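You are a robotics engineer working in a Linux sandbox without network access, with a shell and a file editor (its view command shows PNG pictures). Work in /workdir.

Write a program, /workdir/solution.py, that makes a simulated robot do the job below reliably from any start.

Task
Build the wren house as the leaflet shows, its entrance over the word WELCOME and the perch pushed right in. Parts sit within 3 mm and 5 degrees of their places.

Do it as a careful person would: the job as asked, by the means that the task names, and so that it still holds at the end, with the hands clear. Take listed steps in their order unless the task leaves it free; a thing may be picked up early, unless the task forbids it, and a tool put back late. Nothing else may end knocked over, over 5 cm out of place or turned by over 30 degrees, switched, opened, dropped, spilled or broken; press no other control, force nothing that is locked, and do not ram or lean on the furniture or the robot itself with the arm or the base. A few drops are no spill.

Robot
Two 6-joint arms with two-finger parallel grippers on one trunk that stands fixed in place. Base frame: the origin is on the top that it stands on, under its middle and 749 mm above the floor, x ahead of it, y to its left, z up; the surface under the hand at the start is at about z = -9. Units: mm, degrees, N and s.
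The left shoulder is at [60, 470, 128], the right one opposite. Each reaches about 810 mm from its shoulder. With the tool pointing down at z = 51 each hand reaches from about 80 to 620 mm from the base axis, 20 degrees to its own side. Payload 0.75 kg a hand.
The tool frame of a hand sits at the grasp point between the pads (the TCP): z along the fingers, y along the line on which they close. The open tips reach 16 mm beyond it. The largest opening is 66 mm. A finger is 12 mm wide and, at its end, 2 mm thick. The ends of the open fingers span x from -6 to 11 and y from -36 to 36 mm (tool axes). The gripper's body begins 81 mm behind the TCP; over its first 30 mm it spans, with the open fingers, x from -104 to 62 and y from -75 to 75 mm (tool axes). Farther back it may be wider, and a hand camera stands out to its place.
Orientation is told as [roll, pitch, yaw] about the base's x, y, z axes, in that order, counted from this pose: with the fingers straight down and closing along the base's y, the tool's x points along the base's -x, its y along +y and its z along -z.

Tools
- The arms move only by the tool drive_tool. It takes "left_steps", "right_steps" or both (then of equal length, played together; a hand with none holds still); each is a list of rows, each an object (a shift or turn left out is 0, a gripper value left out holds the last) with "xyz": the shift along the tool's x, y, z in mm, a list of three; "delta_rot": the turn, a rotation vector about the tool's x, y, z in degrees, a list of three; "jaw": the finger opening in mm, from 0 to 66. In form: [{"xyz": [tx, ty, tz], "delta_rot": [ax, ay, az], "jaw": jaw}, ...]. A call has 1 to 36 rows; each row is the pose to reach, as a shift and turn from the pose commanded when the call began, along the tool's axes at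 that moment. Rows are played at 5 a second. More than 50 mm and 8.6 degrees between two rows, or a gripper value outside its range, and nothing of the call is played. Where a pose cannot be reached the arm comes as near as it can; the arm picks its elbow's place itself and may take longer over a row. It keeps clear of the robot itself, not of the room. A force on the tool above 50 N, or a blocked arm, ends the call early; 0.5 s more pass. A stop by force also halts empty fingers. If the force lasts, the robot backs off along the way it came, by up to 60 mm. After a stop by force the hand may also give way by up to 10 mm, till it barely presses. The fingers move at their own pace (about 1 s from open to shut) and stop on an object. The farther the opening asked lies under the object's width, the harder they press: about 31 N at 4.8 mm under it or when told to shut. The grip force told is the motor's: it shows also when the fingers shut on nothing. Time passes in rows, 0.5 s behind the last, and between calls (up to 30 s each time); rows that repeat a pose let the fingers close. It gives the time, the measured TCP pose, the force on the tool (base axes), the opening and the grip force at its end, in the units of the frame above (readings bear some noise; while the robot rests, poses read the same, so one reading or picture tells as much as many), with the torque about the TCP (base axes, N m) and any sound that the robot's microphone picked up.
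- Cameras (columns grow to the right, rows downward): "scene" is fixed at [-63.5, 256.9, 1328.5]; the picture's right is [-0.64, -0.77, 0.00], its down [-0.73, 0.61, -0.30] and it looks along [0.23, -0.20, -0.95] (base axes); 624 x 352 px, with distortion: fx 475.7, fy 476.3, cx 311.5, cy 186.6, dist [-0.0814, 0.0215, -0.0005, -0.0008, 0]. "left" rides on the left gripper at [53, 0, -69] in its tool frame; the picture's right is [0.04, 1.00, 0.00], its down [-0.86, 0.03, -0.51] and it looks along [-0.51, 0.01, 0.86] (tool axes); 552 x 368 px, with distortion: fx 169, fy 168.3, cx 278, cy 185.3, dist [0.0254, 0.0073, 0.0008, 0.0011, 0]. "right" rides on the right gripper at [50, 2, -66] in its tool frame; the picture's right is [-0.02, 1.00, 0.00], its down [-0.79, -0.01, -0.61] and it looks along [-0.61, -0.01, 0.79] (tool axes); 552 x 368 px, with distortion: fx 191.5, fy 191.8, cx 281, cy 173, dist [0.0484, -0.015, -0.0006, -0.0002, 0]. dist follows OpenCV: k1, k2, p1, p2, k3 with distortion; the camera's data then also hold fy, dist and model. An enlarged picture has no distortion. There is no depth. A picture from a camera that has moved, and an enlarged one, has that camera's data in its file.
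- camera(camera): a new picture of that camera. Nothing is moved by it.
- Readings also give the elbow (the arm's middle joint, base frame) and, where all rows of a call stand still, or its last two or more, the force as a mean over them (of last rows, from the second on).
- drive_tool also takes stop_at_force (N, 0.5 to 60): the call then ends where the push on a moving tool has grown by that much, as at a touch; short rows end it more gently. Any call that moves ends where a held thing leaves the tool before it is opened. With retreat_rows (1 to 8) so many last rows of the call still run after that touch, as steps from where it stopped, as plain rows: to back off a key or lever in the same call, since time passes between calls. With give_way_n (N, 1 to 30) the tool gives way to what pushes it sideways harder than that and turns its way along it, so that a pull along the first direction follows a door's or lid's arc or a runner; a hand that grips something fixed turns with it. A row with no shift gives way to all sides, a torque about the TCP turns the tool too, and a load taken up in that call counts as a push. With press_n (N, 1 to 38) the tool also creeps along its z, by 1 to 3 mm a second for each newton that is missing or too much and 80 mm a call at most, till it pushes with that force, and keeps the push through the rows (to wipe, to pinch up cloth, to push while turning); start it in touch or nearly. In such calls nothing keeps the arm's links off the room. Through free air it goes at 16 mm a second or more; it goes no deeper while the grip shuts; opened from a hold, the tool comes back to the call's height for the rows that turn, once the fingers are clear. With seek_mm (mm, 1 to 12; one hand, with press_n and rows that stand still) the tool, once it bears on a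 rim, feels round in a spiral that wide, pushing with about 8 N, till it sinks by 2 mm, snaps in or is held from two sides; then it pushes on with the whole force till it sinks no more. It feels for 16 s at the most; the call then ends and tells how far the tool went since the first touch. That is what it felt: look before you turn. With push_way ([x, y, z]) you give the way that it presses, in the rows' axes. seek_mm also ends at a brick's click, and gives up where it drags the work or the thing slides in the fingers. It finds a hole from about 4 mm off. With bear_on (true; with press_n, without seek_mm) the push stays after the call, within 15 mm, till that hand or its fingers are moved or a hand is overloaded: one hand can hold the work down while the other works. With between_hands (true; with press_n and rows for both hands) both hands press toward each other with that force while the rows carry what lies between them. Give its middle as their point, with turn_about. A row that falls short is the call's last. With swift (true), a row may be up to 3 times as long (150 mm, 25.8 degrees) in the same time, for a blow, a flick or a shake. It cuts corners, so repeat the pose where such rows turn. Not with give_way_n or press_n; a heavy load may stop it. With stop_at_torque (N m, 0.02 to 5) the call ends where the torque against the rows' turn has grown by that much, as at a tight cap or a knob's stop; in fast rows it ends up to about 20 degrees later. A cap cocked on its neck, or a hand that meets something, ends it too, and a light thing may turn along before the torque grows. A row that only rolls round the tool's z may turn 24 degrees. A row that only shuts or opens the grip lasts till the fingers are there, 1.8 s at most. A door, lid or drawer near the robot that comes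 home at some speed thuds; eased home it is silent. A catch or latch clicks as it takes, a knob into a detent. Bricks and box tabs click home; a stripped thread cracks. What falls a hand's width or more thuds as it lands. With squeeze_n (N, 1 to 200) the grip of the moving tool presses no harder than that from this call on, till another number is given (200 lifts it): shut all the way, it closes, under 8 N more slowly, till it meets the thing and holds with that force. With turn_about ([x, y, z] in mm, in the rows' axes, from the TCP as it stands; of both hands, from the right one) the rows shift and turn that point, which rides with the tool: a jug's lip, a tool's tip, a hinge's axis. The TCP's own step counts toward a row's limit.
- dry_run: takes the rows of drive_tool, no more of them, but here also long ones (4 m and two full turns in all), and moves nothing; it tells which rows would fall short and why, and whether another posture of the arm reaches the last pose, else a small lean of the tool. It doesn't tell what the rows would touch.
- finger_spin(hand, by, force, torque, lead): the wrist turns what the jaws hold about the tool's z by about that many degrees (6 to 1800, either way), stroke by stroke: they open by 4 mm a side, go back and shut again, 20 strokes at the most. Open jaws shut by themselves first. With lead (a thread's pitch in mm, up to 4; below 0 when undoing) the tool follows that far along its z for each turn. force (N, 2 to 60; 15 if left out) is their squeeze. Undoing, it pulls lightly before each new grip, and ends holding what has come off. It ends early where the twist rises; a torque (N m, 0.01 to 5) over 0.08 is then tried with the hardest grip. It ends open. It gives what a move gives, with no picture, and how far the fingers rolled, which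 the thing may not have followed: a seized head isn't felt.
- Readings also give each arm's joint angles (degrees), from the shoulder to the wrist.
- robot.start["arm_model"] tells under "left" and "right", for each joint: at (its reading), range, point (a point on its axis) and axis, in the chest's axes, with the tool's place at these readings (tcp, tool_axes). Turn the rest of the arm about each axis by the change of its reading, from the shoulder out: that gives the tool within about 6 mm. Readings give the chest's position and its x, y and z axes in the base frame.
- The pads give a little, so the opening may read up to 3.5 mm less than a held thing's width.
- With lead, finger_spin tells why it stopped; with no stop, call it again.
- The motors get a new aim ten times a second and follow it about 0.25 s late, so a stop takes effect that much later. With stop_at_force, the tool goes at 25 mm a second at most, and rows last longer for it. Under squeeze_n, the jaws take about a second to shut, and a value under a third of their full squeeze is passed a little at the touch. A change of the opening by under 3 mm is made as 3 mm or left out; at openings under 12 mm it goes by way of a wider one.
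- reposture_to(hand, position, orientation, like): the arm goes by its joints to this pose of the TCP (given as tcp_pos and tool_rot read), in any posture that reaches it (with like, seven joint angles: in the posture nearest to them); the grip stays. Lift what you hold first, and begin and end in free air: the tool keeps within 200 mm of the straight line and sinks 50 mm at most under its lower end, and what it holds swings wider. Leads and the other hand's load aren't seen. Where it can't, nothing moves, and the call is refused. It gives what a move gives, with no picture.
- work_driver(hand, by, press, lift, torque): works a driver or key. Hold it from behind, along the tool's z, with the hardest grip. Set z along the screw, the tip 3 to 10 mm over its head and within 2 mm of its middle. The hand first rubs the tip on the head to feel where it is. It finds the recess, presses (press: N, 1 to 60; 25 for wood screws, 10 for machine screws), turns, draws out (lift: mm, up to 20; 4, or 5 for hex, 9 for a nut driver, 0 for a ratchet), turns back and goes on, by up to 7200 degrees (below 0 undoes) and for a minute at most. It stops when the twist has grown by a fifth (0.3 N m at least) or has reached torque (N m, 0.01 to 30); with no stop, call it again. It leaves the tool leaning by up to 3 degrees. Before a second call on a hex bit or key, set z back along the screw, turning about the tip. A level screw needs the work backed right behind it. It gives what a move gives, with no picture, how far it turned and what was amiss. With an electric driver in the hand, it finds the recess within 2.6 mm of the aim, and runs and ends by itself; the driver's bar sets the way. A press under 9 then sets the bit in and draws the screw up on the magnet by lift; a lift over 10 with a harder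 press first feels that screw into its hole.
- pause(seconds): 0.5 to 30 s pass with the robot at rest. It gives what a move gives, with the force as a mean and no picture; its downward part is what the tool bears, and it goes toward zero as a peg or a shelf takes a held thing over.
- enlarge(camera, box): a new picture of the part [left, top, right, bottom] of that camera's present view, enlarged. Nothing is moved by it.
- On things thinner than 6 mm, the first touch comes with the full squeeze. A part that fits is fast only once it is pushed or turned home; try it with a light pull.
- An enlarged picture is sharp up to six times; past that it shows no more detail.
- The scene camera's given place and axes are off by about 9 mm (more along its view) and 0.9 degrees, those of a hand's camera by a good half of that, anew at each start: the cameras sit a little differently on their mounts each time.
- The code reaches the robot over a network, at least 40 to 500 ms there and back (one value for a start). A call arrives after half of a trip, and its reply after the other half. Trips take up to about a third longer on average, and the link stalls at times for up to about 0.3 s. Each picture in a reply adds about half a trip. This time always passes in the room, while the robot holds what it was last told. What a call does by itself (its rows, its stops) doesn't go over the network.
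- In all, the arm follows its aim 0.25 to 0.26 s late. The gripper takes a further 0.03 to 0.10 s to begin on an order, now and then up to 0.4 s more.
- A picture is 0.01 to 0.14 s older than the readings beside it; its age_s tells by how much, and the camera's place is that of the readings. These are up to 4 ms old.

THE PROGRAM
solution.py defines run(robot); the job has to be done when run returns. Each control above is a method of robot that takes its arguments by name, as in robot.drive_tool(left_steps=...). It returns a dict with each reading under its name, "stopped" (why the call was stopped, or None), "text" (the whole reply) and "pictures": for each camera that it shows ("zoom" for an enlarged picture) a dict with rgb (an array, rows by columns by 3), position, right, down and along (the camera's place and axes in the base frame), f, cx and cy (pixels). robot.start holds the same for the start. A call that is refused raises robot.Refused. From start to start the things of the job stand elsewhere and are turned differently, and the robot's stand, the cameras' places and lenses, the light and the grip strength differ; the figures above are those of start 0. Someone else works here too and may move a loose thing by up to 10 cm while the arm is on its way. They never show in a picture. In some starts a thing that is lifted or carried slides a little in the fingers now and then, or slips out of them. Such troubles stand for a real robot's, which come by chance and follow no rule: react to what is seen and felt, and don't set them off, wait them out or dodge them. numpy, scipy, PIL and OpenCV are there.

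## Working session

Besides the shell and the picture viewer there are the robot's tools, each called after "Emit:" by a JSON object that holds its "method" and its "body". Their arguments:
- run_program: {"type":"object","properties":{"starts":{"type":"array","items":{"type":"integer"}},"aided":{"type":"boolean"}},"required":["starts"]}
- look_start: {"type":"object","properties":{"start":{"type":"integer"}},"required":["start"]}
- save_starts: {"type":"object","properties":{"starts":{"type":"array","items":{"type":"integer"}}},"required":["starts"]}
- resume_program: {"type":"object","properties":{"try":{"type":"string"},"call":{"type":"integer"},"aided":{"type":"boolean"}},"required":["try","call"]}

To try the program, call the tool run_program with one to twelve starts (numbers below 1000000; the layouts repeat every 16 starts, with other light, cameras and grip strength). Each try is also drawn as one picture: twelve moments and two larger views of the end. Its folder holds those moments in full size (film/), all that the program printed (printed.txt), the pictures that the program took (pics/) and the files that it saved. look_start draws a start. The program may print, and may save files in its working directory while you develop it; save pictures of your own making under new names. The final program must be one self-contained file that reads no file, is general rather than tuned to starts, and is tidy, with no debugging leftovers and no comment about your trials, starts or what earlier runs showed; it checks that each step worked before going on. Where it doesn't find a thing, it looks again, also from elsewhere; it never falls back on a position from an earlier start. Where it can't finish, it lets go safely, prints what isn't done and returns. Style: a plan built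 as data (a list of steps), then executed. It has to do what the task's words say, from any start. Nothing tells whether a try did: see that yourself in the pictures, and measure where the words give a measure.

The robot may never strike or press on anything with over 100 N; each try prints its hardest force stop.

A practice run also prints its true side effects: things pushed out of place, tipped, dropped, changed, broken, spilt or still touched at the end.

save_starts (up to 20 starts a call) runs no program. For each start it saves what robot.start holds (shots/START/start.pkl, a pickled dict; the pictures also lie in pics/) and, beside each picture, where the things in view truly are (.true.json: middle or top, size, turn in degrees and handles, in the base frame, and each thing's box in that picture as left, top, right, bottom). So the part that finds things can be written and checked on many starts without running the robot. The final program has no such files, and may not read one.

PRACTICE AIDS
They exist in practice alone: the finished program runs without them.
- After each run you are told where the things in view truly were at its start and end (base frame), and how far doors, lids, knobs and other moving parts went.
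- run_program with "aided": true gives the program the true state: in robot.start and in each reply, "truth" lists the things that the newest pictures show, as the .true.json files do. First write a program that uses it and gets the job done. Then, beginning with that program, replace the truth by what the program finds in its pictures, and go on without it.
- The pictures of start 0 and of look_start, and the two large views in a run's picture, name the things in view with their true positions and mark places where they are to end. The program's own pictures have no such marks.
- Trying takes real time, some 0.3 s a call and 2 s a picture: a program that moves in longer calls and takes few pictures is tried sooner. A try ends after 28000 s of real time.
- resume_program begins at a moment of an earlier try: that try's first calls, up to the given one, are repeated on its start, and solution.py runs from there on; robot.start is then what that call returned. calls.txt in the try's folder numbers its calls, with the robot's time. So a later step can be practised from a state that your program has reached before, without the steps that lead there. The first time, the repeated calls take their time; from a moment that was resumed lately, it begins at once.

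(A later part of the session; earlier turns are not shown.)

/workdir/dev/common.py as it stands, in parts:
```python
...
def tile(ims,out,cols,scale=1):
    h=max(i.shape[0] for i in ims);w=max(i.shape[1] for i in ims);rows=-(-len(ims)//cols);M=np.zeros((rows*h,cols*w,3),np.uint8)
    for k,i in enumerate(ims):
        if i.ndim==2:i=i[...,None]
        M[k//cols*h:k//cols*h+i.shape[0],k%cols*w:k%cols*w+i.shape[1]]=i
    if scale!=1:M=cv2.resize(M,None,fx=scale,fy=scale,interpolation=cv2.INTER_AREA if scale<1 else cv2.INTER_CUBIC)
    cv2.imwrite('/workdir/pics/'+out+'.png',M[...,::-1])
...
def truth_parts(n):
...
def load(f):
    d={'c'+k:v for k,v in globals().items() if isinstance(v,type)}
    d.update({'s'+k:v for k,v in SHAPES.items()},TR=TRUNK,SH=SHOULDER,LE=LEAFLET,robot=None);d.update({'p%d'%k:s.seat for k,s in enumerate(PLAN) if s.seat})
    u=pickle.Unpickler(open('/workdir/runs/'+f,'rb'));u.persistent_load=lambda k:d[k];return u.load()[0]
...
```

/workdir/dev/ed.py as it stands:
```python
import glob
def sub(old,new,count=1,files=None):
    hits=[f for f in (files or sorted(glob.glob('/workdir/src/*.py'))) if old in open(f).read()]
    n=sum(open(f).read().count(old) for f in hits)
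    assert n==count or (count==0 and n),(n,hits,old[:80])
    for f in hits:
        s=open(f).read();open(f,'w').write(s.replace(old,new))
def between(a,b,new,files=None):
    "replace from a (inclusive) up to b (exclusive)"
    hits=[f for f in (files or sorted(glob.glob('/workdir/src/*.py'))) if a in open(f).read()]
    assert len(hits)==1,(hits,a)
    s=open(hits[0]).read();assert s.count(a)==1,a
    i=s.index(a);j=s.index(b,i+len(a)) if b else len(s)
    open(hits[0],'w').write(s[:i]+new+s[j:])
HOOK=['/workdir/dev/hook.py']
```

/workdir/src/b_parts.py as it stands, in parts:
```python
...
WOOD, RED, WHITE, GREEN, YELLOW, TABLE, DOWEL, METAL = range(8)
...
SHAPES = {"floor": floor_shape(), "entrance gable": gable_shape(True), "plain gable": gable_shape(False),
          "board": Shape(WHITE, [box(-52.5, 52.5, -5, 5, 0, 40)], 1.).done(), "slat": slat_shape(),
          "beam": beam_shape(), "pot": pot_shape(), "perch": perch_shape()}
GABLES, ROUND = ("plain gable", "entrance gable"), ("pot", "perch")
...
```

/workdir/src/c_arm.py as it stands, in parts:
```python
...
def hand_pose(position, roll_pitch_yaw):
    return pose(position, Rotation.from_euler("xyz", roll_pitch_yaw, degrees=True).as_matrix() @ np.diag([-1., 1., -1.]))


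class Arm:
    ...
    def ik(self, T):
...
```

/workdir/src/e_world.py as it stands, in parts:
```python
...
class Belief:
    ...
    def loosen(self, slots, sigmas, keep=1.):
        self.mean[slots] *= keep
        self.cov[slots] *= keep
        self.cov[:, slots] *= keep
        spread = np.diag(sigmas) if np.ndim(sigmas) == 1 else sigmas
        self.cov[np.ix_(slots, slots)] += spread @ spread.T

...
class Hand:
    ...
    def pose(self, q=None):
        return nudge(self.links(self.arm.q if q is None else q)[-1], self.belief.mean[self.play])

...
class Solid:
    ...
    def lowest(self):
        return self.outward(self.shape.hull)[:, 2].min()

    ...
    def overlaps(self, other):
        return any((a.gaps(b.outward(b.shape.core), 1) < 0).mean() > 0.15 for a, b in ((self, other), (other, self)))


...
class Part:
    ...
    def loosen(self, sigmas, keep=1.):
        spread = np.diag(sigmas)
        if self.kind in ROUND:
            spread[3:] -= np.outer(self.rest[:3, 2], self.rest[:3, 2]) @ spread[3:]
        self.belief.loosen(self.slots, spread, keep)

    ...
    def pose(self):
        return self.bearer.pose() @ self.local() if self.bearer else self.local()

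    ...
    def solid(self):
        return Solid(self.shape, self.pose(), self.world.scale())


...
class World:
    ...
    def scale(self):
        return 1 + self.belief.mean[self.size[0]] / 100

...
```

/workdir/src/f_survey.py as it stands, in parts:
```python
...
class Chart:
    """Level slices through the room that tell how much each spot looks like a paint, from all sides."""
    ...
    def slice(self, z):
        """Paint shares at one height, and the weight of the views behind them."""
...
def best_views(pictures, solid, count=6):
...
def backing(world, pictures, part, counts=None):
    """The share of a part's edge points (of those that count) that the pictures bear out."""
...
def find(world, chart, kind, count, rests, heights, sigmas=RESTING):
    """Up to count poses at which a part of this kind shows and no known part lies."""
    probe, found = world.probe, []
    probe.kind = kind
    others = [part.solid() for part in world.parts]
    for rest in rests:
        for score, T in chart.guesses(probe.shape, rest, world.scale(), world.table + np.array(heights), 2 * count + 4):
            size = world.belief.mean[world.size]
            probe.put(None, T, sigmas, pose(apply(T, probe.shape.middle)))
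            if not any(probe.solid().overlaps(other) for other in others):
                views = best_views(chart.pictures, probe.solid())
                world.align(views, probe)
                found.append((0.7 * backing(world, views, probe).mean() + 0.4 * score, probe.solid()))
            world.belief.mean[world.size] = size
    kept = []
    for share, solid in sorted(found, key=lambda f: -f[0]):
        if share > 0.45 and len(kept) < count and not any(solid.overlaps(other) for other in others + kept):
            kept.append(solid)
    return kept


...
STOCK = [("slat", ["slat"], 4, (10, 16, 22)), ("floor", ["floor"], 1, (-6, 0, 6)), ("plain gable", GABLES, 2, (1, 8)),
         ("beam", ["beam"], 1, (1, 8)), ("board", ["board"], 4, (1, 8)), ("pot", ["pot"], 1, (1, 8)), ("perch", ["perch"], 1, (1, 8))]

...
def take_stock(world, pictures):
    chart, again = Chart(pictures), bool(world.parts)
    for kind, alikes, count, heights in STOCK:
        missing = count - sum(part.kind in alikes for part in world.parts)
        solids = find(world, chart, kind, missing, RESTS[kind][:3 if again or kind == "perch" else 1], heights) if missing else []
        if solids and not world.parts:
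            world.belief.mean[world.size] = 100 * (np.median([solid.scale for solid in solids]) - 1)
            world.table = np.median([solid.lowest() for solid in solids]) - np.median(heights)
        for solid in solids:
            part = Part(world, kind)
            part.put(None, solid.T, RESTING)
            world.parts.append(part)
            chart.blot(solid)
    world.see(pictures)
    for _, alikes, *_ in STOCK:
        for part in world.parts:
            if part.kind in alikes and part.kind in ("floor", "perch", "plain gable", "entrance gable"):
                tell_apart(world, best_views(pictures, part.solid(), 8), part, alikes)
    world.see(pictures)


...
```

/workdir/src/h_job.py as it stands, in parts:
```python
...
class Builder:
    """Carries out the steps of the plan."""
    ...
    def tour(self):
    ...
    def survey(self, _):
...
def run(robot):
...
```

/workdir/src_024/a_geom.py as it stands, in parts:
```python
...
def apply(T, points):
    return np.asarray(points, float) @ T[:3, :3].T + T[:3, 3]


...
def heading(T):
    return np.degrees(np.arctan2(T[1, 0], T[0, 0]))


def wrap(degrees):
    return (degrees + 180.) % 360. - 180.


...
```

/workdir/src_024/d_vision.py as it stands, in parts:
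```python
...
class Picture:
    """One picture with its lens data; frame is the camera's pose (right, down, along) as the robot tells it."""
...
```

```bash
cd /workdir && cat src/d_vision.py src/e_world.py; ls runs/029_start14/pics | head -8; cat runs/029_start14/pics/$(ls runs/029_start14/pics | grep json | sed -n 5p)
```

```text
# ---------------------------------------------------------------- pictures

# Paints by their hue, which is log(red / green) and log(green / blue): middle and spread.
HUES = [(WOOD, (0.19, 0.31), (0.09, 0.11)), (RED, (0.68, 0.14), (0.22, 0.19)), (RED, (0.58, 0.40), (0.11, 0.2)),
        (WHITE, (0.01, 0.09), (0.05, 0.065)), (GREEN, (-0.3, 0.23), (0.11, 0.11)),
        (YELLOW, (0.18, 0.95), (0.09, 0.28)), (TABLE, (-0.16, -0.08), (0.05, 0.07))]


def hue(colours):
    return -np.diff(np.log(colours + 10.), axis=-1)


def paint_odds(hues):
    odds = np.full(hues.shape[:-1] + (METAL + 1,), 1e-9)
    for paint, middle, spread in HUES:
        odds[..., paint] += (1 + (((hues - middle) / spread) ** 2).sum(-1) / 8) ** -5 / np.sqrt(np.prod(spread))
    return odds


HUE_STEPS = np.arange(-1., 1.6, 0.01)
PAINT_ODDS = paint_odds(np.stack(np.meshgrid(HUE_STEPS, HUE_STEPS, indexing="ij"), -1))
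PAINT_SHARES = (PAINT_ODDS / PAINT_ODDS.sum(-1, keepdims=True)).astype(np.float32)
PAINT_SHARES[..., WOOD] += PAINT_SHARES[..., YELLOW] + PAINT_SHARES[..., RED] * np.clip(6.5 - 10 * HUE_STEPS, 0, 1)[:, None]
PAINT_SHARES[..., DOWEL] = PAINT_SHARES[..., WOOD]


class Picture:
    """One picture with its lens data; frame is the camera's pose (right, down, along) as the robot tells it."""

    def __init__(self, data, hand=None, other=None):
        self.rgb = np.ascontiguousarray(data["rgb"][..., :3])
        self.size = np.array(self.rgb.shape[1::-1])
        self.f = np.array([data["f"], data.get("fy", data["f"])], float)
        self.centre = np.array([data["cx"], data["cy"]], float) - 0.5
        self.dist = np.array(data.get("dist", np.zeros(5)), float)
        u, _, vt = np.linalg.svd(np.c_[data["right"], data["down"], data["along"]])
        self.frame = pose(data["position"], u @ vt)
        self.hand = hand
        if hand:
            self.q, self.width = hand.arm.ik(self.frame @ inv(hand.arm.told_mount)), hand.arm.width
            self.other_arm = other.arm.q, other.arm.width
        self.smooth = cv2.GaussianBlur(self.rgb.astype(np.float32), (0, 0), 0.8)

    def camera(self):
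        return self.hand.camera(self.q)

    def project(self, points):
        """Pixels of points given in the camera's axes."""
        xy = points[..., :2] / np.maximum(points[..., 2:], 1.)
        if self.dist.any():
            k1, k2, p1, p2, k3 = self.dist
            x, y = np.moveaxis(np.clip(xy, -3, 3), -1, 0)
            r2 = np.minimum(x * x + y * y, 4.)
            xy = xy * (1 + r2 * (k1 + r2 * (k2 + r2 * k3)))[..., None] + np.stack(
                [2 * p1 * x * y + p2 * (r2 + 2 * x * x), p1 * (r2 + 2 * y * y) + 2 * p2 * x * y], -1)
        return xy * self.f + self.centre

    def shows(self, points, border=3):
        uv = self.project(points)
        return (points[..., 2] > 15) & np.all((uv > border) & (uv < self.size - 1 - border), -1)

    def may_show(self, solid):
        x, y, z = apply(inv(self.camera()), solid.middle)
        low, high = -self.centre / self.f, (self.size - self.centre) / self.f
        beyond = np.r_[(low * z - (x, y)) / np.hypot(1, low), ((x, y) - high * z) / np.hypot(1, high)]
        return beyond.max() < solid.radius

    def likeness(self, colours, paints):
        cells = np.clip((hue(colours) - self.hand.cast + 1.005) * 100, 0, len(HUE_STEPS) - 1).astype(int)
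        return PAINT_SHARES[cells[..., 0], cells[..., 1], paints]

    def sample(self, image, uv):
        flat = uv.reshape(-1, uv.shape[-2], 2).astype(np.float32)
        values = cv2.remap(image, flat, None, cv2.INTER_LINEAR, borderMode=cv2.BORDER_REPLICATE)
        return values.reshape(uv.shape[:-1] + image.shape[2:])

    def fingers(self):
        """Mask of the camera's own fingers."""
        mask = np.zeros(self.rgb.shape[:2], np.uint8)
        for side, shape in FINGERS.items():
            points = apply(inv(self.hand.lens()) @ shift(y=side * self.width / 2), shape.points)
            uv = self.project(points[points[:, 2] > 3])
            cv2.fillConvexPoly(mask, cv2.convexHull(uv.astype(np.int32)), 1)
        return cv2.dilate(mask, np.ones((int(self.f[0] / 20),) * 2))


# ---------------------------------------------------------------- what is where

def twists(origin, axes=np.eye(3)):
    """The motion (about the base origin) of a mm along and a degree about each of three axes through a point."""
    spin = np.radians(axes)
    return np.block([[axes, np.cross(origin, spin.T).T], [np.zeros((3, 3)), spin]])


class Belief:
    """A Kalman filter over everything that isn't known exactly."""

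    def __init__(self):
        self.mean, self.cov = np.zeros(0), np.zeros((0, 0))

    def add(self, sigmas):
        slots = len(self.mean) + np.arange(len(sigmas))
        self.mean, self.cov = np.pad(self.mean, (0, len(sigmas))), np.pad(self.cov, (0, len(sigmas)))
        self.loosen(slots, sigmas)
        return slots

    def loosen(self, slots, sigmas, keep=1.):
        self.mean[slots] *= keep
        self.cov[slots] *= keep
        self.cov[:, slots] *= keep
        spread = np.diag(sigmas) if np.ndim(sigmas) == 1 else sigmas
        self.cov[np.ix_(slots, slots)] += spread @ spread.T

    def columns(self, slots, block):
        full = np.zeros((len(block), len(self.mean)))
        full[:, slots] = block
        return full

    def posterior(self, H):
        cov = np.linalg.solve(np.eye(len(H)) + self.cov @ H, self.cov)
        return (cov + cov.T) / 2

    def step(self, prior, H, g):
        """One Gauss-Newton step on normal equations that were set up at the present mean."""
        self.mean = prior + self.posterior(H) @ (g + H @ (self.mean - prior))


class Hand:
    """Where an arm's tool and camera truly are: the readings, corrected by what the pictures have shown."""

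    PLAY = np.array([0.6, 0.6, 0.6, 0.15, 0.15, 0.15])

    def __init__(self, belief, arm):
        self.belief, self.arm = belief, arm
        self.base = belief.add([3., 3., 3., 0.3, 0.3, 0.3])
        self.joints = belief.add([0.4, 0.6, 0.8, 3.5, 3.5, 3.5])
        self.play = belief.add(self.PLAY)
        self.mount = belief.add([3.5, 3.5, 4., 0.4, 0.4, 0.4])
        self.seen_at, self.cast = arm.q, np.zeros(2)

    def stand(self):
        return nudge(pose(self.arm.shoulder), self.belief.mean[self.base]) @ pose(-self.arm.shoulder)

    def links(self, q):
        stand = self.stand()
        return [stand @ T for T in self.arm.links(q + self.belief.mean[self.joints])]

    def pose(self, q=None):
        return nudge(self.links(self.arm.q if q is None else q)[-1], self.belief.mean[self.play])

    def joints_for(self, T):
        play = self.belief.mean[self.play]
        return self.arm.ik(inv(self.stand()) @ nudge(T, -play)) - self.belief.mean[self.joints]

    def motions(self, q=None):
        links = self.links(self.arm.q if q is None else q)
        joints = [twists(T[:3, 3], T[:3, :3])[:, k] for T, k in zip(links, (5, 4, 4, 5, 4, 5))]
        block = np.c_[twists(self.arm.shoulder), np.transpose(joints), twists(links[-1][:3, 3])]
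        return self.belief.columns(np.r_[self.base, self.joints, self.play], block)

    def lens(self):
        return nudge(self.arm.told_mount, self.belief.mean[self.mount])

    def camera(self, q=None):
        return self.pose(q) @ self.lens()

    def camera_motions(self, q):
        return self.motions(q) + self.belief.columns(self.mount, twists(self.camera(q)[:3, 3], self.pose(q)[:3, :3]))

    def fingers(self, q, width):
        return [Solid(shape, self.pose(q) @ shift(y=side * width / 2)) for side, shape in FINGERS.items()]

    def solids(self, q, width):
        return self.fingers(q, width) + [Solid(PALM, self.pose(q)), Solid(FOREARM, self.links(q)[2])]

    def arrive(self, q):
        """What the correction leaves unexplained changes with the posture."""
        mm, degrees = apart(self.arm.fk(self.seen_at), self.arm.fk(q))
        way = (mm + 2 * degrees) / 120.
        keep = np.exp(-way ** 2 - 0.3 * way)
        self.belief.loosen(self.play, self.PLAY * np.sqrt(1 - keep ** 2), keep)
        self.seen_at = q


class Solid:
    """A shape at a place."""

    def __init__(self, shape, T, scale=1.):
        self.shape, self.T, self.scale = shape, T, scale
        self.middle, self.radius = self.outward(shape.middle), shape.radius * scale

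    def outward(self, points):
        return apply(self.T, points * self.scale)

    def inward(self, points):
        return apply(inv(self.T), points) / self.scale

    def lowest(self):
        return self.outward(self.shape.hull)[:, 2].min()

    def hides(self, eye, points):
        eye = self.inward(eye)
        rays = self.inward(points) - eye
        lengths = np.linalg.norm(rays, axis=1)
        rays, towards = unit(rays), self.shape.middle - eye
        near = np.flatnonzero(towards @ towards - (rays @ towards) ** 2 < self.shape.radius ** 2)
        hidden = np.zeros(len(points), bool)
        if len(near):
            planes, starts = self.shape.planes, self.shape.starts
            slopes = rays[near] @ planes[:, :3].T + 1e-12
            cuts = -(planes[:, :3] @ eye + planes[:, 3] + 0.03) / slopes
            enter = np.maximum.reduceat(np.where(slopes < 0, cuts, 0), starts, 1)
            leave = np.minimum.reduceat(np.where(slopes > 0, cuts, 1e9), starts, 1)
            hidden[near] = ((enter < leave) & (enter < lengths[near, None] - 0.2)).any(1)
        return hidden

    def gaps(self, points, limit):
        """At least how far each point is from the solid, up to the limit."""
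        local, gaps = self.inward(points), np.full(len(points), float(limit))
        near = (abs(local - self.shape.middle) < self.shape.half + limit).all(1)
        if near.any():
            heights = local[near] @ self.shape.planes[:, :3].T + self.shape.planes[:, 3]
            gaps[near] = np.minimum(np.maximum.reduceat(heights, self.shape.starts, 1).min(1) * self.scale, limit)
        return gaps

    def overlaps(self, other):
        return any((a.gaps(b.outward(b.shape.core), 1) < 0).mean() > 0.15 for a, b in ((self, other), (other, self)))


RESTING = np.array([4., 4., 4., 0.3, 0.3, 3.])          # how well a part is known that has just been spotted
FALLEN = np.array([4., 4., 4., 4., 4., 3.])             # and one that may lean on something
NUDGED = np.array([1., 1., 0.05, 0.02, 0.02, 0.6])      # how a thing on the work top may have moved
GRIPPED = np.array([1.5, 0.7, 1.5, 1.5, 3., 1.5])       # how well a part's place in the fingers is known
SEATED = np.array([0.3, 0.3, 0.3, 0.3, 0.3, 0.3])       # the play of a part in its seat


class Part:
    """A part of the kit. Its bearer is a hand, the house's floor, or None for the work top."""

    def __init__(self, world, kind):
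        self.world, self.belief, self.kind = world, world.belief, kind
        self.slots = self.belief.add(np.ones(6))
        self.put(None, pose(), np.ones(6))

    @property
    def shape(self):
        return SHAPES[self.kind]

    def put(self, bearer, T, sigmas, pivot=None):
        """Believes the part at T, give or take sigmas along and about the pivot's axes; both in the bearer's frame."""
        self.bearer, self.shown = bearer, 0.85
        self.pivot = pose(T[:3, 3]) if pivot is None else pivot
        self.rest = inv(self.pivot) @ T
        self.loosen(sigmas, 0.)

    def loosen(self, sigmas, keep=1.):
        spread = np.diag(sigmas)
        if self.kind in ROUND:
            spread[3:] -= np.outer(self.rest[:3, 2], self.rest[:3, 2]) @ spread[3:]
        self.belief.loosen(self.slots, spread, keep)

    def local(self):
        return self.pivot @ nudge(pose(), self.belief.mean[self.slots]) @ self.rest

    def pose(self):
        return self.bearer.pose() @ self.local() if self.bearer else self.local()

    def motions(self):
        T = (self.bearer.pose() if self.bearer else pose()) @ self.pivot @ pose(self.belief.mean[self.slots[:3]])
        own = self.belief.columns(self.slots, twists(T[:3, 3], T[:3, :3]))
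        return own + self.bearer.motions() if self.bearer else own

    def between_rails(self):
        racked = self.kind in WALLS and self.bearer is None and self.local()[2, 2] > 0.9
        return racked & (self.shape.points[:, 2] < RAIL_HEIGHT)

    def solid(self):
        return Solid(self.shape, self.pose(), self.world.scale())


class Outline:
    """The edges of a part that a picture ought to show, and the edges that it does show near them."""

    SPACING, MOST = 5., 260
    QUIRKS = np.array([0.08, 0.08, 0.08, 0.06, 0.06, 0.06, 0.15, 0.5])     # errors that all its points share

    def __init__(self, picture, part, screens):
        self.picture, self.part = picture, part
        shape, solid, camera = part.shape, part.solid(), picture.camera()
        M = inv(camera) @ solid.T
        view = unit(solid.inward(camera[:3, 3]) - shape.points)
        a, b = (view * shape.n1).sum(1), (view * shape.n2).sum(1)
        keep = np.flatnonzero(((a * b < 0) | shape.sharp & (np.minimum(a, b) > 0.08)) & ~part.between_rails())
        seen = apply(M, shape.points[keep] * solid.scale)
        along = picture.project(seen + shape.STEP * shape.tangents[keep] @ M[:3, :3].T) - picture.project(seen)
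        length = np.linalg.norm(along, axis=1) * picture.shows(seen, 5)
        chosen = shape.rank[keep] < length / max(self.SPACING, length.sum() / self.MOST)
        keep, seen, along = keep[chosen], seen[chosen], along[chosen]
        for screen in screens:
            chosen = ~screen.hides(camera[:3, 3], apply(camera, seen))
            keep, seen, along = keep[chosen], seen[chosen], along[chosen]
        self.points, self.paints, self.rim = shape.points[keep], shape.paints[keep], (a * b)[keep] < 0
        self.uv, self.along = picture.project(seen), unit(along)
        self.across = self.along[:, ::-1] * (-1, 1)
        out = shape.n1[keep] + shape.n2[keep]
        self.across *= np.where(((picture.project(seen + 0.2 * out @ M[:3, :3].T) - self.uv) * self.across).sum(1) < 0, -1, 1)[:, None]
        side = unit(np.cross(view[keep], shape.tangents[keep]))
        lean = (side * out).sum(1)
        bevel = shape.bevel * (self.paints == shape.paint)
        self.points = self.points - side * (bevel * np.where(self.rim, lean - np.sign(lean), 0.3 * lean))[:, None]
        self.trust = np.where(self.rim, 1., 1 / (1 + 2 * bevel))

    def __len__(self):
        return len(self.points)

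    def linearize(self):
        """How far each point has moved across its edge, and how that changes with the part's motion, size and bulge."""
        picture, solid, camera = self.picture, self.part.solid(), self.picture.camera()
        places = solid.outward(self.points)
        seen = apply(inv(camera), places)
        uv = picture.project(seen)
        slope = np.stack([((picture.project(seen + 0.01 * axis) - uv) * self.across).sum(1) * 100 for axis in camera[:3, :3]], 1)
        centre = places.mean(0)
        self.drift = ((uv - self.uv) * self.across).sum(1)
        self.J = np.c_[slope, np.radians(np.cross(places - centre, slope)),
                       (slope * (places - solid.T[:3, 3])).sum(1) / 100, self.rim]
        motions = self.part.motions() - picture.hand.camera_motions(picture.q)
        self.chain = np.vstack([np.linalg.solve(twists(centre), motions), self.part.belief.columns(self.part.world.size, [[1.], [0.]])])

    def search(self, reach):
        """Finds the steps in colour within reach (pixels) of each point."""
        picture, self.reach = self.picture, reach
        offsets = np.arange(-reach - 4, reach + 5)
        line = self.uv[:, None] + offsets[None, :, None] * self.across[:, None]
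        strips = [picture.sample(picture.smooth, line + k * self.along[:, None]) for k in (-2.2, -0.7, 0.7, 2.2)]
        colour, sideways = sum(strips) / 4, (strips[3] - strips[0])[:, 4:-4] / 2.2
        rise = np.linalg.norm(colour[:, 4:-2] - colour[:, 2:-4], axis=-1)
        before, here, after = rise[:, :-2], rise[:, 1:-1], rise[:, 2:]
        self.offsets = offsets[4:-4] + np.clip(0.5 * (before - after) / np.minimum(before - 2 * here + after, -1e-6), -0.5, 0.5)
        clear = (here - np.linalg.norm(sideways, axis=-1) - 1.) / (colour[:, 4:-4].mean(-1) + 40)
        inner, outer = (picture.likeness(c, self.paints[:, None]) for c in (colour[:, 1:-7], colour[:, 7:-1]))
        fitting = np.where(self.rim[:, None], inner * (1 - 0.5 * outer), 0.6 * np.maximum(inner, outer))
        self.evidence = ((here > before) & (here >= after)) * np.clip(clear / 0.1, 0, 1) * (0.25 + 0.75 * fitting)

    def match(self, tolerance):
        """The miss to the likeliest edge at each point, and that edge's weight."""
        miss = self.offsets - self.drift[:, None]
        weight = self.evidence / (1 + (miss / tolerance) ** 2) ** 2
        best = weight.argmax(1)[:, None]
        return np.take_along_axis(miss, best, 1)[:, 0], np.take_along_axis(weight, best, 1)[:, 0]

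    def equations(self, tolerance, slack):
        miss, weight = self.match(tolerance)
        weighed = self.J.T * weight * self.trust / (0.5 * tolerance) ** 2
        H, g = weighed @ self.J, weighed @ miss
        doubt = np.linalg.inv(np.eye(8) + H * (self.QUIRKS + np.pad(slack, (0, 2))) ** 2)
        return self.chain.T @ doubt @ H @ self.chain, self.chain.T @ doubt @ g

    def hits(self, tolerance=1.5):
        return (((abs(self.offsets - self.drift[:, None]) < tolerance) * self.evidence).max(1) / 0.5).clip(0, 1)


class World:
    """The hands and the parts, kept in step with the pictures."""

    def __init__(self, robot):
        self.robot, self.belief = robot, Belief()
        self.left, self.right = self.hands = [Hand(self.belief, Arm(robot, side)) for side in ("left", "right")]
        self.size = self.belief.add([5.])
        self.parts, self.probe, self.table = [], Part(self, "pot"), -5.
        self.fixtures = [Solid(TRUNK, pose())] + [Solid(SHOULDER, pose(hand.arm.shoulder)) for hand in self.hands]

    def scale(self):
        return 1 + self.belief.mean[self.size[0]] / 100

    def other(self, hand):
        return self.right if hand is self.left else self.left

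    def outlines(self, pictures, parts):
        solids, outlines = [part.solid() for part in dict.fromkeys(self.parts + parts)], []
        for picture in pictures:
            screens = picture.hand.fingers(picture.q, picture.width) + solids
            screens += self.other(picture.hand).solids(*picture.other_arm)
            outlines += [Outline(picture, part, screens) for part in parts if picture.may_show(part.solid())]
        outlines = [outline for outline in outlines if len(outline) >= 6]
        for outline in outlines:
            outline.linearize()
        return outlines

    def spread(self, outline, cov):
        """By how many pixels the outline may be off."""
        return np.sqrt(np.percentile(((outline.J @ (outline.chain @ cov @ outline.chain.T)) * outline.J).sum(1), 90) + 1e-9)

    def align(self, pictures, part):
        """Searches the whole range in which a part (with all it bears) may lie for the place where its edges show."""
        belief, random = self.belief, np.random.default_rng(0)
        family = [part] + [p for p in self.parts if p.bearer is part]
        slots = np.r_[part.slots, self.size]
        root = np.linalg.cholesky(belief.cov[np.ix_(slots, slots)] + 1e-6 * np.eye(7))
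        start = belief.mean[slots].copy()
        for width in (1.3, 0.4):
            outlines = self.outlines(pictures, family)
            if not outlines:
                return
            J = np.vstack([o.J @ o.chain[:, slots] for o in outlines]) @ root
            reach = int(np.clip(2.5 * width * np.percentile(np.linalg.norm(J, axis=1), 90), 5, 70))
            for outline in outlines:
                outline.search(reach)
            evidence = np.pad(np.vstack([o.evidence for o in outlines]), ((0, 0), (20, 20))).astype(np.float32)
            stride = 1 + len(J) // 600
            J, evidence = J[::stride], evidence[::stride]
            gone = np.linalg.solve(root, belief.mean[slots] - start)
            best = np.zeros((1, 7))
            for blur in np.geomspace(max(reach / 7, 1.5), 1., 8):
                jitter = width * 7 * blur / reach * (1 if len(best) == 1 else 0.3)
                guesses = np.vstack([best, best[random.integers(len(best), size=700)] + random.normal(0, jitter, (700, 7))])
                soft = np.max([np.roll(evidence, k, 1) * np.exp(-0.5 * (k / blur) ** 2) for k in range(-int(2 * blur), int(2 * blur) + 1)], 0)
                columns = np.clip(np.rint(J @ guesses.T) + reach + 20, 0, soft.shape[1] - 1).astype(int)
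                scores = np.take_along_axis(soft, columns, 1).sum(0) - 0.002 * len(J) * ((guesses + gone) ** 2).sum(1)
                best = guesses[np.argsort(-scores)[:25]]
            belief.mean[slots] += root @ best[0]

    def see(self, pictures, loose=(), parts=None):
        """Fits the belief to pictures; tells for each part, with all it bears, which share of the edges shows."""
        belief = self.belief
        for picture in pictures:
            picture.hand.arrive(picture.q)
        roaming = any(abs(picture.q - picture.hand.seen_at).max() > 1 for picture in pictures)
        prior = belief.mean.copy()
        for part in loose:
            self.align(pictures, part)
        cov = belief.cov.copy()
        for part in loose:
            cov[part.slots] = cov[:, part.slots] = 0
        for last in (False, True):
            outlines = self.outlines(pictures, self.parts if parts is None else parts)
            spreads = [1.5 if last else np.clip(1.5 * self.spread(o, cov), 2.5, 10) for o in outlines]
            for outline, spread in zip(outlines, spreads):
                outline.search(int(2 * (spread + roaming) + 1))
            for progress in (0., 1.) if last else (0., 0.3, 0.6, 0.9):
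                H, g = np.zeros_like(cov), np.zeros_like(prior)
                for outline, spread in zip(outlines, spreads):
                    more = outline.equations(spread ** (1 - progress) * 1.2 ** progress + roaming, Hand.PLAY * roaming)
                    H, g = H + more[0], g + more[1]
                belief.step(prior, H, g)
                for outline in outlines:
                    outline.linearize()
        belief.cov = belief.posterior(H)
        hits = defaultdict(list)
        for outline in outlines:
            for owner in (outline.part, outline.part.bearer):
                hits[owner].extend(outline.hits())
        return defaultdict(float, {part: sum(found) / (len(found) + 5) for part, found in hits.items()})

    def track(self, pictures, doubts):
        """Follows parts that may have moved so many times as far as usual, and farther if they then show less well."""
        belief, tries = self.belief, []
        for picture in pictures:
            picture.hand.arrive(picture.q)
        mean, cov, poor = belief.mean, belief.cov, []
        for wide in (0, 3, 8):
            belief.mean, belief.cov = mean.copy(), cov.copy()
            for part, doubt in doubts.items():
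                more = wide * (part in poor)
                part.loosen(GRIPPED * (doubt + more) if part.bearer else NUDGED * (doubt + more) + 0.6 * bool(more))
                for rider in self.parts:
                    if rider.bearer is part:
                        rider.loosen(SEATED / 4 * (doubt + min(more, 3)) * (1, 1, 1, 1 + 2 * (rider.kind in GABLES), 1, 1))
            shown = self.see(pictures, list(doubts))
            tries.append((sum(shown[part] for part in doubts) - 0.03 * np.sqrt(wide), belief.mean, belief.cov, shown))
            poor += [part for part in doubts if shown[part] < part.shown - 0.12]
            if all(shown[part] >= part.shown - 0.12 for part in poor):
                break
        _, belief.mean, belief.cov, shown = max(tries, key=lambda result: result[0])
        for part in doubts:
            part.shown = max((part.shown + shown[part]) / 2, 0.7)
        return shown
000_left.json
000_left.png
000_right.json
000_right.png
000_scene.json
000_scene.png
006_left.json
006_left.png
{"position": [212.0, 280.6, 309.5], "right": [0.3004, 0.9536, -0.0144], "down": [0.7734, -0.2348, 0.5889], "along": [0.5581, -0.188, -0.8082], "f": 368.7, "cx": 290.5, "cy": 330.0, "age_s": 0.047}
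```

```bash
cd /workdir/dev && cat >> common.py <<'E'
def pic_data(f):
    d=json.load(open(f));d['rgb']=cv2.imread(f[:-4]+'png')[...,::-1];return d
def redo_survey(run):
    "fresh builder whose tour() returns the saved survey pictures"
    start=pickle.load(open(f'/workdir/runs/{run}/rec.pkl','rb'))
    b=Builder(types.SimpleNamespace(start=start));w=b.world
    for h in w.hands: h.arm.q=h.arm.ik(hand_pose((290,500*h.arm.sign,230),(0,0,0)))
    fs=sorted(glob.glob(f'/workdir/runs/{run}/pics/*.json'),key=lambda f:int(os.path.basename(f).split('_')[0]))[3:39]
    pics=[Picture(pic_data(f),*(w.hands if k<18 else w.hands[::-1])) for k,f in enumerate(fs)]
    b.tour=lambda:pics
    return b,pics
E
cat > t14.py <<'E'
import common
from common import *
b,pics=redo_survey('029_start14')
_b=common.backing
def bk(w,v,p,c=None):
    r=_b(w,v,p,c)
    if c is None and p.kind=='board': print(p.kind,p.solid().middle,round(heading(p.pose())),round(p.solid().lowest()-w.table,1),round(p.solid().scale,3),round(r,2))
    return r
common.backing=bk
_g=Chart.guesses
def g(s,shape,*a):
    r=_g(s,shape,*a)
    if shape is SHAPES['board']: print([(round(float(x),2),T[:3,3].round().tolist()) for x,T in r])
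    return r
Chart.guesses=g
b.survey(None)
for p in b.world.parts: print(p.kind,p.solid().middle,round(heading(p.pose())),round(p.solid().lowest()-b.world.table,1), round(_b(b.world,best_views(pics,p.solid()),p),2))
E
python3 t14.py; ls ../runs/029_start14/pics | wc -l
```

```text
[(0.58, [262.0, 363.0, -0.0]), (0.57, [318.0, 222.0, -0.0]), (0.48, [255.0, 227.0, -0.0]), (0.29, [520.0, 85.0, -7.0]), (0.27, [226.0, -153.0, -0.0]), (0.27, [543.0, 97.0, -7.0]), (0.27, [534.0, -33.0, -0.0]), (0.26, [258.0, 296.0, -7.0]), (0.26, [326.0, 261.0, -7.0]), (0.26, [516.0, -37.0, -7.0]), (0.26, [619.0, 210.0, -7.0]), (0.25, [222.0, -248.0, -0.0])]
board [262.47 362.28  21.77] 87 8.5 1.057 0.92
board [318.48 221.49  21.56] 87 7.8 1.071 0.92
board [254.56 224.9   21.13] 87 7.6 1.067 0.9
board [521.57  84.38  14.16] 61 1.1 1.05 0.25
board [ 224.3  -155.56   15.85] 87 1.8 1.1 0.35
board [543.86  97.39  12.4 ] 45 0.1 1.015 0.13
board [532.25 -33.79  19.47] 85 6.7 1.039 0.13
board [258.4  291.26  21.55] 87 8.2 1.063 0.68
board [320.62 256.91  21.72] 87 8.1 1.072 0.69
board [500.51 -34.34   2.22] 87 -9.8 0.995 0.55
board [622.52 212.88  11.81] 174 0.4 0.972 0.39
board [ 219.09 -247.33   17.18] 86 3.6 1.081 0.44
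slat [ 390.59 -285.89   15.02] 85 16.6 0.93
slat [ 399.73 -348.97   14.92] 84 16.4 0.92
slat [ 393.98 -226.82   15.14] 87 16.6 0.92
slat [ 389.27 -158.2    14.76] 89 16.0 0.92
floor [383.43 -21.99  10.65] 85 -0.6 0.92
entrance gable [396.5  284.39  67.37] 87 8.2 0.88
plain gable [465.5  280.39  67.46] -93 8.3 0.85
beam [328.13 384.55  29.93] 87 13.7 0.52
board [262.28 360.38  22.15] 87 7.1 0.91
board [318.24 220.41  22.59] 87 7.5 0.92
board [254.3  223.96  22.46] 87 7.3 0.92
board [510.38 -34.3  -16.04] 87 -31.1 0.66
pot [ 257.96 -147.56   20.68] 0 7.9 0.84
perch [ 239.56 -348.65    6.78] 106 7.1 0.72
306
```

```bash
cd /workdir/dev && sed -i "s/'board'/'beam'/g" t14.py && cat >> t14.py <<'E'
for k,T in truth_parts(14)[0]: print(k,T[:3,3],round(heading(T)))
c=Chart(pics)
tile([(255*np.clip(c.slice(z)[0][...,(RED,GREEN,WOOD)],0,1)).astype(np.uint8) for z in (12,24,30,36)]+[pics[1].rgb,pics[19].rgb],'a',2)
E
python3 t14.py; cat ../src/b_parts.py
```

```text
[(0.54, [326.0, 382.0, -7.0]), (0.49, [263.0, 386.0, -0.0]), (0.47, [317.0, 197.0, -0.0]), (0.4, [254.0, 202.0, -0.0]), (0.37, [220.0, -215.0, -0.0]), (0.3, [517.0, 58.0, -7.0])]
beam [327.95 377.79  28.85] 87 16.6 0.951 0.65
beam [262.53 382.11  30.34] 86 18.5 0.943 0.62
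beam [317.5  202.66  31.17] 87 19.7 0.923 0.55
beam [252.56 205.41  30.94] 87 19.0 0.949 0.55
beam [ 219.06 -218.21   22.56] 86 7.9 1.069 0.74
beam [522.58  57.33  17.77] 87 4.7 1.001 0.35
slat [ 390.59 -285.89   15.02] 85 16.6 0.93
slat [ 399.73 -348.97   14.92] 84 16.4 0.92
slat [ 393.98 -226.82   15.14] 87 16.6 0.92
slat [ 389.27 -158.2    14.76] 89 16.0 0.92
floor [383.43 -21.99  10.65] 85 -0.6 0.92
entrance gable [396.5  284.39  67.37] 87 8.2 0.88
plain gable [465.5  280.39  67.46] -93 8.3 0.85
beam [328.13 384.55  29.93] 87 13.7 0.52
board [262.28 360.38  22.15] 87 7.1 0.91
board [318.24 220.41  22.59] 87 7.5 0.92
board [254.3  223.96  22.46] 87 7.3 0.92
board [510.38 -34.3  -16.04] 87 -31.1 0.66
pot [ 257.96 -147.56   20.68] 0 7.9 0.84
perch [ 239.56 -348.65    6.78] 106 7.1 0.72
floor [383.   -23.    10.14] 85
entrance gable [397.   283.    -0.61] 86
plain gable [467.   278.    -0.61] -94
board [327.   355.    -0.36] 86
board [319.   219.    -0.36] 86
board [263.   359.    -0.36] -94
board [255.   223.    -0.36] -94
slat [ 388.   -160.      8.19] 89
slat [ 393.   -229.      8.19] 86
slat [ 389.   -288.      8.19] 85
slat [ 398.   -351.      8.19] 84
beam [ 217.   -218.     -0.43] 86
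pot [ 257.   -149.     -0.23] -84
perch [ 224.14 -352.97    6.  ] 106


# ---------------------------------------------------------------- the kit, at its nominal size

WOOD, RED, WHITE, GREEN, YELLOW, TABLE, DOWEL, METAL = range(8)
FLOOR_THICKNESS, FLOOR_PEG_HEIGHT, PEG_HEIGHT, PEG_RADIUS = 18., 14., 12., 3.
MIDDLE, HALF_SPAN = 15., 56.6           # the gables stand this far either side of the house's middle
APEX, PITCH = 128., 35.
UPPER_PEG, LOWER_PEG = 31.75, 72.55     # along the slope, from the apex
PERCH_HEIGHT, TENON = 40., 15.
FLOOR_PEGS = [(x, MIDDLE + y) for x in (-30., 30.) for y in (-HALF_SPAN, HALF_SPAN)]


def on_slope(side, distance):
    return shift(z=APEX) @ turn(y=side * PITCH) @ shift(x=side * distance)


def add_peg(shape, T, height=PEG_HEIGHT):
    shape.add_lathe(T, [(PEG_RADIUS, 0), (PEG_RADIUS, height - 1.5), (PEG_RADIUS - 1.2, height)], DOWEL, True, 24)


def floor_shape():
    """Origin in the middle of the top; WELCOME is on the -y edge, the one farther from the pegs."""
    shape = Shape(WOOD, [box(-80, 80, -90, 90, -FLOOR_THICKNESS, 0)], 2.)
    for x, y in FLOOR_PEGS:
        add_peg(shape, shift(x, y), FLOOR_PEG_HEIGHT)
    return shape.done()


def gable_shape(entrance):
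    """Origin in the middle of the foot; the grooves are on the +y face."""
    def strip(x0, x1, back):
        return [(x, y, z) for x in (x0, x1) for y in (-8, back) for z in (0, APEX - abs(x) * np.tan(np.radians(PITCH)))]

    pieces = [box(-7.35, 7.35, -8, 8, 0, 112)]
    for k in (-1, 1):
        pieces += [strip(k * 7.35, k * 48.6, 8), strip(k * 48.6, k * 59.4, 3.1), strip(k * 59.4, k * 66, 8)]
    shape = Shape(RED, pieces)
    for k in (-1, 1):
        for distance in (UPPER_PEG, LOWER_PEG):
            add_peg(shape, on_slope(k, distance))
        if entrance:
            for z, radius in [(78, 14), (PERCH_HEIGHT, 4)] + [(78, 21)] * (k > 0):
                shape.add_circle(shift(z=z) @ turn(x=90 * k), radius, 8, (0, 1), (0, 1), RED)
    return shape.done()


def slat_shape():
    shape = Shape(GREEN, [box(-20, 20, -80, 80, 0, 9)])
    for y in (-HALF_SPAN, HALF_SPAN):
        shape.add_circle(shift(y=y), 3.6, 9, (0, 1), (0, 1), GREEN)
    return shape.done()


def beam_shape():
    cuts = [-80, -65.4, -47.6, 47.6, 65.4, 80]
    shape = Shape(WHITE, [box(cuts[k], cuts[k + 1], -7, 7, 5 * (k % 2), 30) for k in range(5)])
    add_peg(shape, shift(z=30))
    return shape.done()


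def pot_shape():
    shape = Shape(RED)
    shape.add_lathe(pose(), [(12, 0), (9.65, 31), (12, 31), (12, 36)], RED)
    shape.add_circle(pose(), 7, 36, (0, 1), (0, 1), RED)
    return shape.done()


def perch_shape():
    """Origin at the shoulder; the thin end points along +z."""
    shape = Shape(YELLOW)
    shape.add_lathe(pose(), [(5, -42), (6, -41), (6, 0), (4, 0), (4, TENON - 1.5), (3, TENON)], YELLOW)
    return shape.done()


SHAPES = {"floor": floor_shape(), "entrance gable": gable_shape(True), "plain gable": gable_shape(False),
          "board": Shape(WHITE, [box(-52.5, 52.5, -5, 5, 0, 40)], 1.).done(), "slat": slat_shape(),
          "beam": beam_shape(), "pot": pot_shape(), "perch": perch_shape()}
GABLES, ROUND = ("plain gable", "entrance gable"), ("pot", "perch")
WALLS, RAIL_HEIGHT = (*GABLES, "board"), 13.

# The gripper in its tool frame. Finger sections are (z, from x, to x, from y, to y), y counted from the pad.
FINGERTIP = np.array([2.7, 0., 16.3])
FINGER_SECTIONS = [(16.3, -2., 7.7, 0.2, 1.5), (-32., -14.7, 19.4, 3.6, 20.6), (-60., -22., 26., 4., 24.)]


def finger_shape(side):
    sections = [box(x0, x1, side * y0, side * y1, z, z)[::2] for z, x0, x1, y0, y1 in FINGER_SECTIONS]
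    return Shape(METAL, [np.vstack(pair) for pair in zip(sections, sections[1:])]).done()


FINGERS = {side: finger_shape(side) for side in (-1, 1)}
PALM = Shape(METAL, [box(-17, 20, -60, 60, -81, -60), box(-33, 27, -75, 75, -108, -81), box(36, 68, -20, 20, -94, -63),
                     box(-115, -33, -22, 22, -150, -102), box(-35, 35, -35, 35, -225, -108)]).done()
FOREARM = Shape(METAL, [box(-32, 32, -36, 36, -30, 320)]).done()
```

View /workdir/pics/a.png

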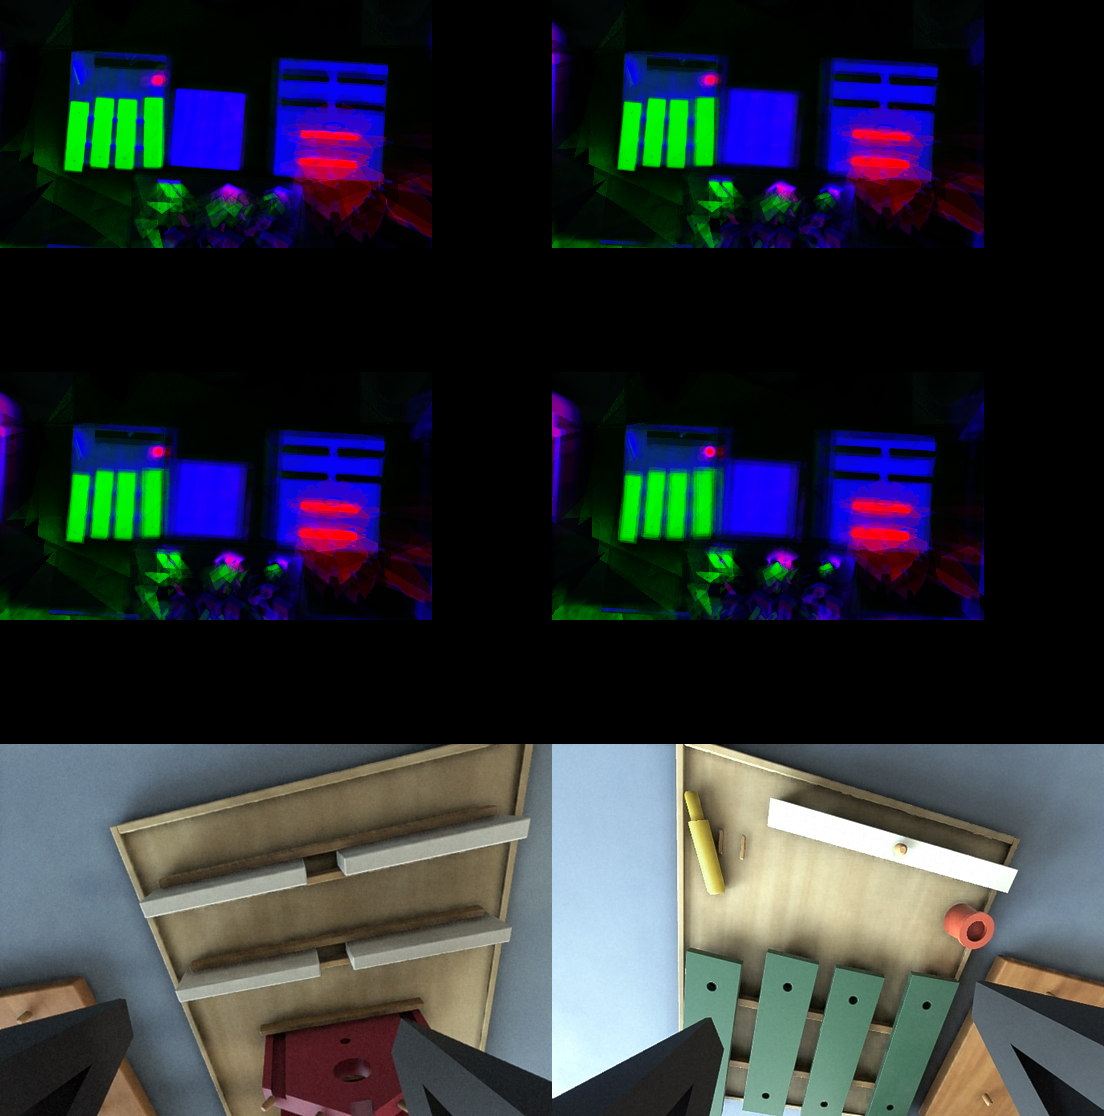

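```bash
cd /workdir/dev && cat > e1.py <<'E'
from ed import *
sub('''         ("beam", ["beam"], 1, (1, 8)), ("board", ["board"], 4, (1, 8)), ("pot"''','''         ("board", ["board"], 4, (1, 8)), ("beam", ["beam"], 1, (1, 8)), ("pot"''')
sub('''            world.belief.mean[world.size] = 100 * (np.median''','''            world.belief.loosen(world.size, [1.], 0.)
            world.belief.mean[world.size] = 100 * (np.median''')
sub('''                found.append((0.7 * backing(world, views, probe).mean() + 0.4 * score, probe.solid()))''','''                found.append((0.8 * backing(world, views, probe) + 0.3 * score, probe.solid()))''')
sub('''        if share > 0.45 and len(kept) < count and not any(solid.overlaps(other) for other in others + kept):
            kept.append(solid)''','''        sunk = others and solid.lowest() < world.table + min(heights) - 8
        if share > 0.48 and not sunk and len(kept) < count and not any(solid.overlaps(other) for other in others + kept):
            kept.append(solid)''')
E
python3 e1.py
cat > t_survey2.py <<'E'
import common
from common import *
from multiprocessing import Pool
def f(run):
    n=int(run.split('start')[1])
    try:
        b,pics=redo_survey(run);b.survey(None)
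    except Exception as e: return f'{run} ERR {e!r}'
    tr,s=truth_parts(n);out=[]
    for p in b.world.parts:
        d=min(np.linalg.norm((apply(T,SHAPES[k].middle*s)-p.solid().middle)[:2])+(abs(wrap(heading(T)-heading(p.pose())))>90)*100*(k in GABLES+('floor',)) for k,T in tr if k==p.kind)
        out.append((p.kind[:3],d,backing(b.world,best_views(pics,p.solid()),p)))
    return f'{run} scale {b.world.scale()-s:.3f} worst {max(out,key=lambda o:o[1])[0]} {max(o[1] for o in out):.1f} least '+' '.join(f'{k} {x:.2f}' for k,_,x in sorted(out,key=lambda o:o[2])[:3])+f' cast {b.world.left.cast} {b.world.right.cast}'
runs=sys.argv[1:] or [os.path.basename(r) for p in ('023','024','029') for r in sorted(glob.glob(f'/workdir/runs/{p}_*'))]
with Pool(os.cpu_count()) as P:
    for l in P.imap(f,runs): print(l,flush=True)
E
nproc; time python3 t_survey2.py
```

```text
2
023_start0 scale 0.000 worst boa 5.0 least per 0.76 boa 0.81 boa 0.81 cast [ 0.   -0.12] [-0.02 -0.08]
023_start1 scale -0.002 worst bea 3.4 least pot 0.85 per 0.88 boa 0.90 cast [-0.06  0.02] [-0.04 -0.02]
023_start11 scale 0.001 worst sla 6.7 least pla 0.83 pot 0.86 ent 0.88 cast [ 0.04 -0.02] [ 0.04 -0.04]
023_start4 scale 0.001 worst pla 7.0 least per 0.82 pot 0.85 pla 0.87 cast [-0.04  0.02] [ 0.04 -0.02]
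024_start2 scale 0.000 worst per 6.8 least pla 0.86 boa 0.87 per 0.88 cast [-0.02  0.06] [ 0.02 -0.04]
024_start3 scale 0.001 worst pla 4.1 least boa 0.81 bea 0.83 boa 0.83 cast [0.02 0.04] [-0.06  0.06]
024_start5 scale -0.001 worst boa 2.9 least boa 0.81 pla 0.84 boa 0.85 cast [0.   0.04] [0.   0.04]
024_start6 ERR Trouble('not found: entrance gable')
024_start8 scale 0.001 worst pla 6.4 least bea 0.85 pot 0.85 per 0.88 cast [0.04 0.1 ] [0.04 0.08]
024_start9 scale -0.001 worst sla 6.1 least per 0.76 pot 0.84 pla 0.85 cast [0.06 0.04] [-0.02  0.08]
029_start10 scale 0.000 worst boa 1.8 least per 0.79 boa 0.83 pot 0.85 cast [-0.02  0.02] [ 0.   -0.04]
029_start12 scale -0.000 worst boa 5.6 least pot 0.83 pla 0.83 per 0.83 cast [0.08 0.06] [ 0.   -0.02]
029_start13 scale 0.002 worst sla 6.7 least bea 0.75 pot 0.81 flo 0.87 cast [-0.02  0.02] [ 0.   -0.08]
029_start14 scale -0.001 worst sla 3.4 least per 0.72 bea 0.74 pot 0.84 cast [ 0.02 -0.02] [ 0.06 -0.06]
029_start15 scale -0.002 worst sla 3.5 least bea 0.72 per 0.76 pot 0.82 cast [ 0.06 -0.04] [ 0.02 -0.02]
029_start18 scale -0.000 worst per 7.0 least per 0.85 pot 0.88 pla 0.89 cast [0.06 0.  ] [0.02 0.  ]
029_start20 scale -0.000 worst pla 6.6 least per 0.84 pot 0.84 ent 0.86 cast [0.08 0.04] [0.04 0.04]
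029_start7 scale 0.003 worst boa 4.7 least per 0.70 bea 0.75 pot 0.85 cast [ 0.   -0.02] [0. 0.]
real	4m51.560s
user	9m24.715s
sys	0m9.114s
```

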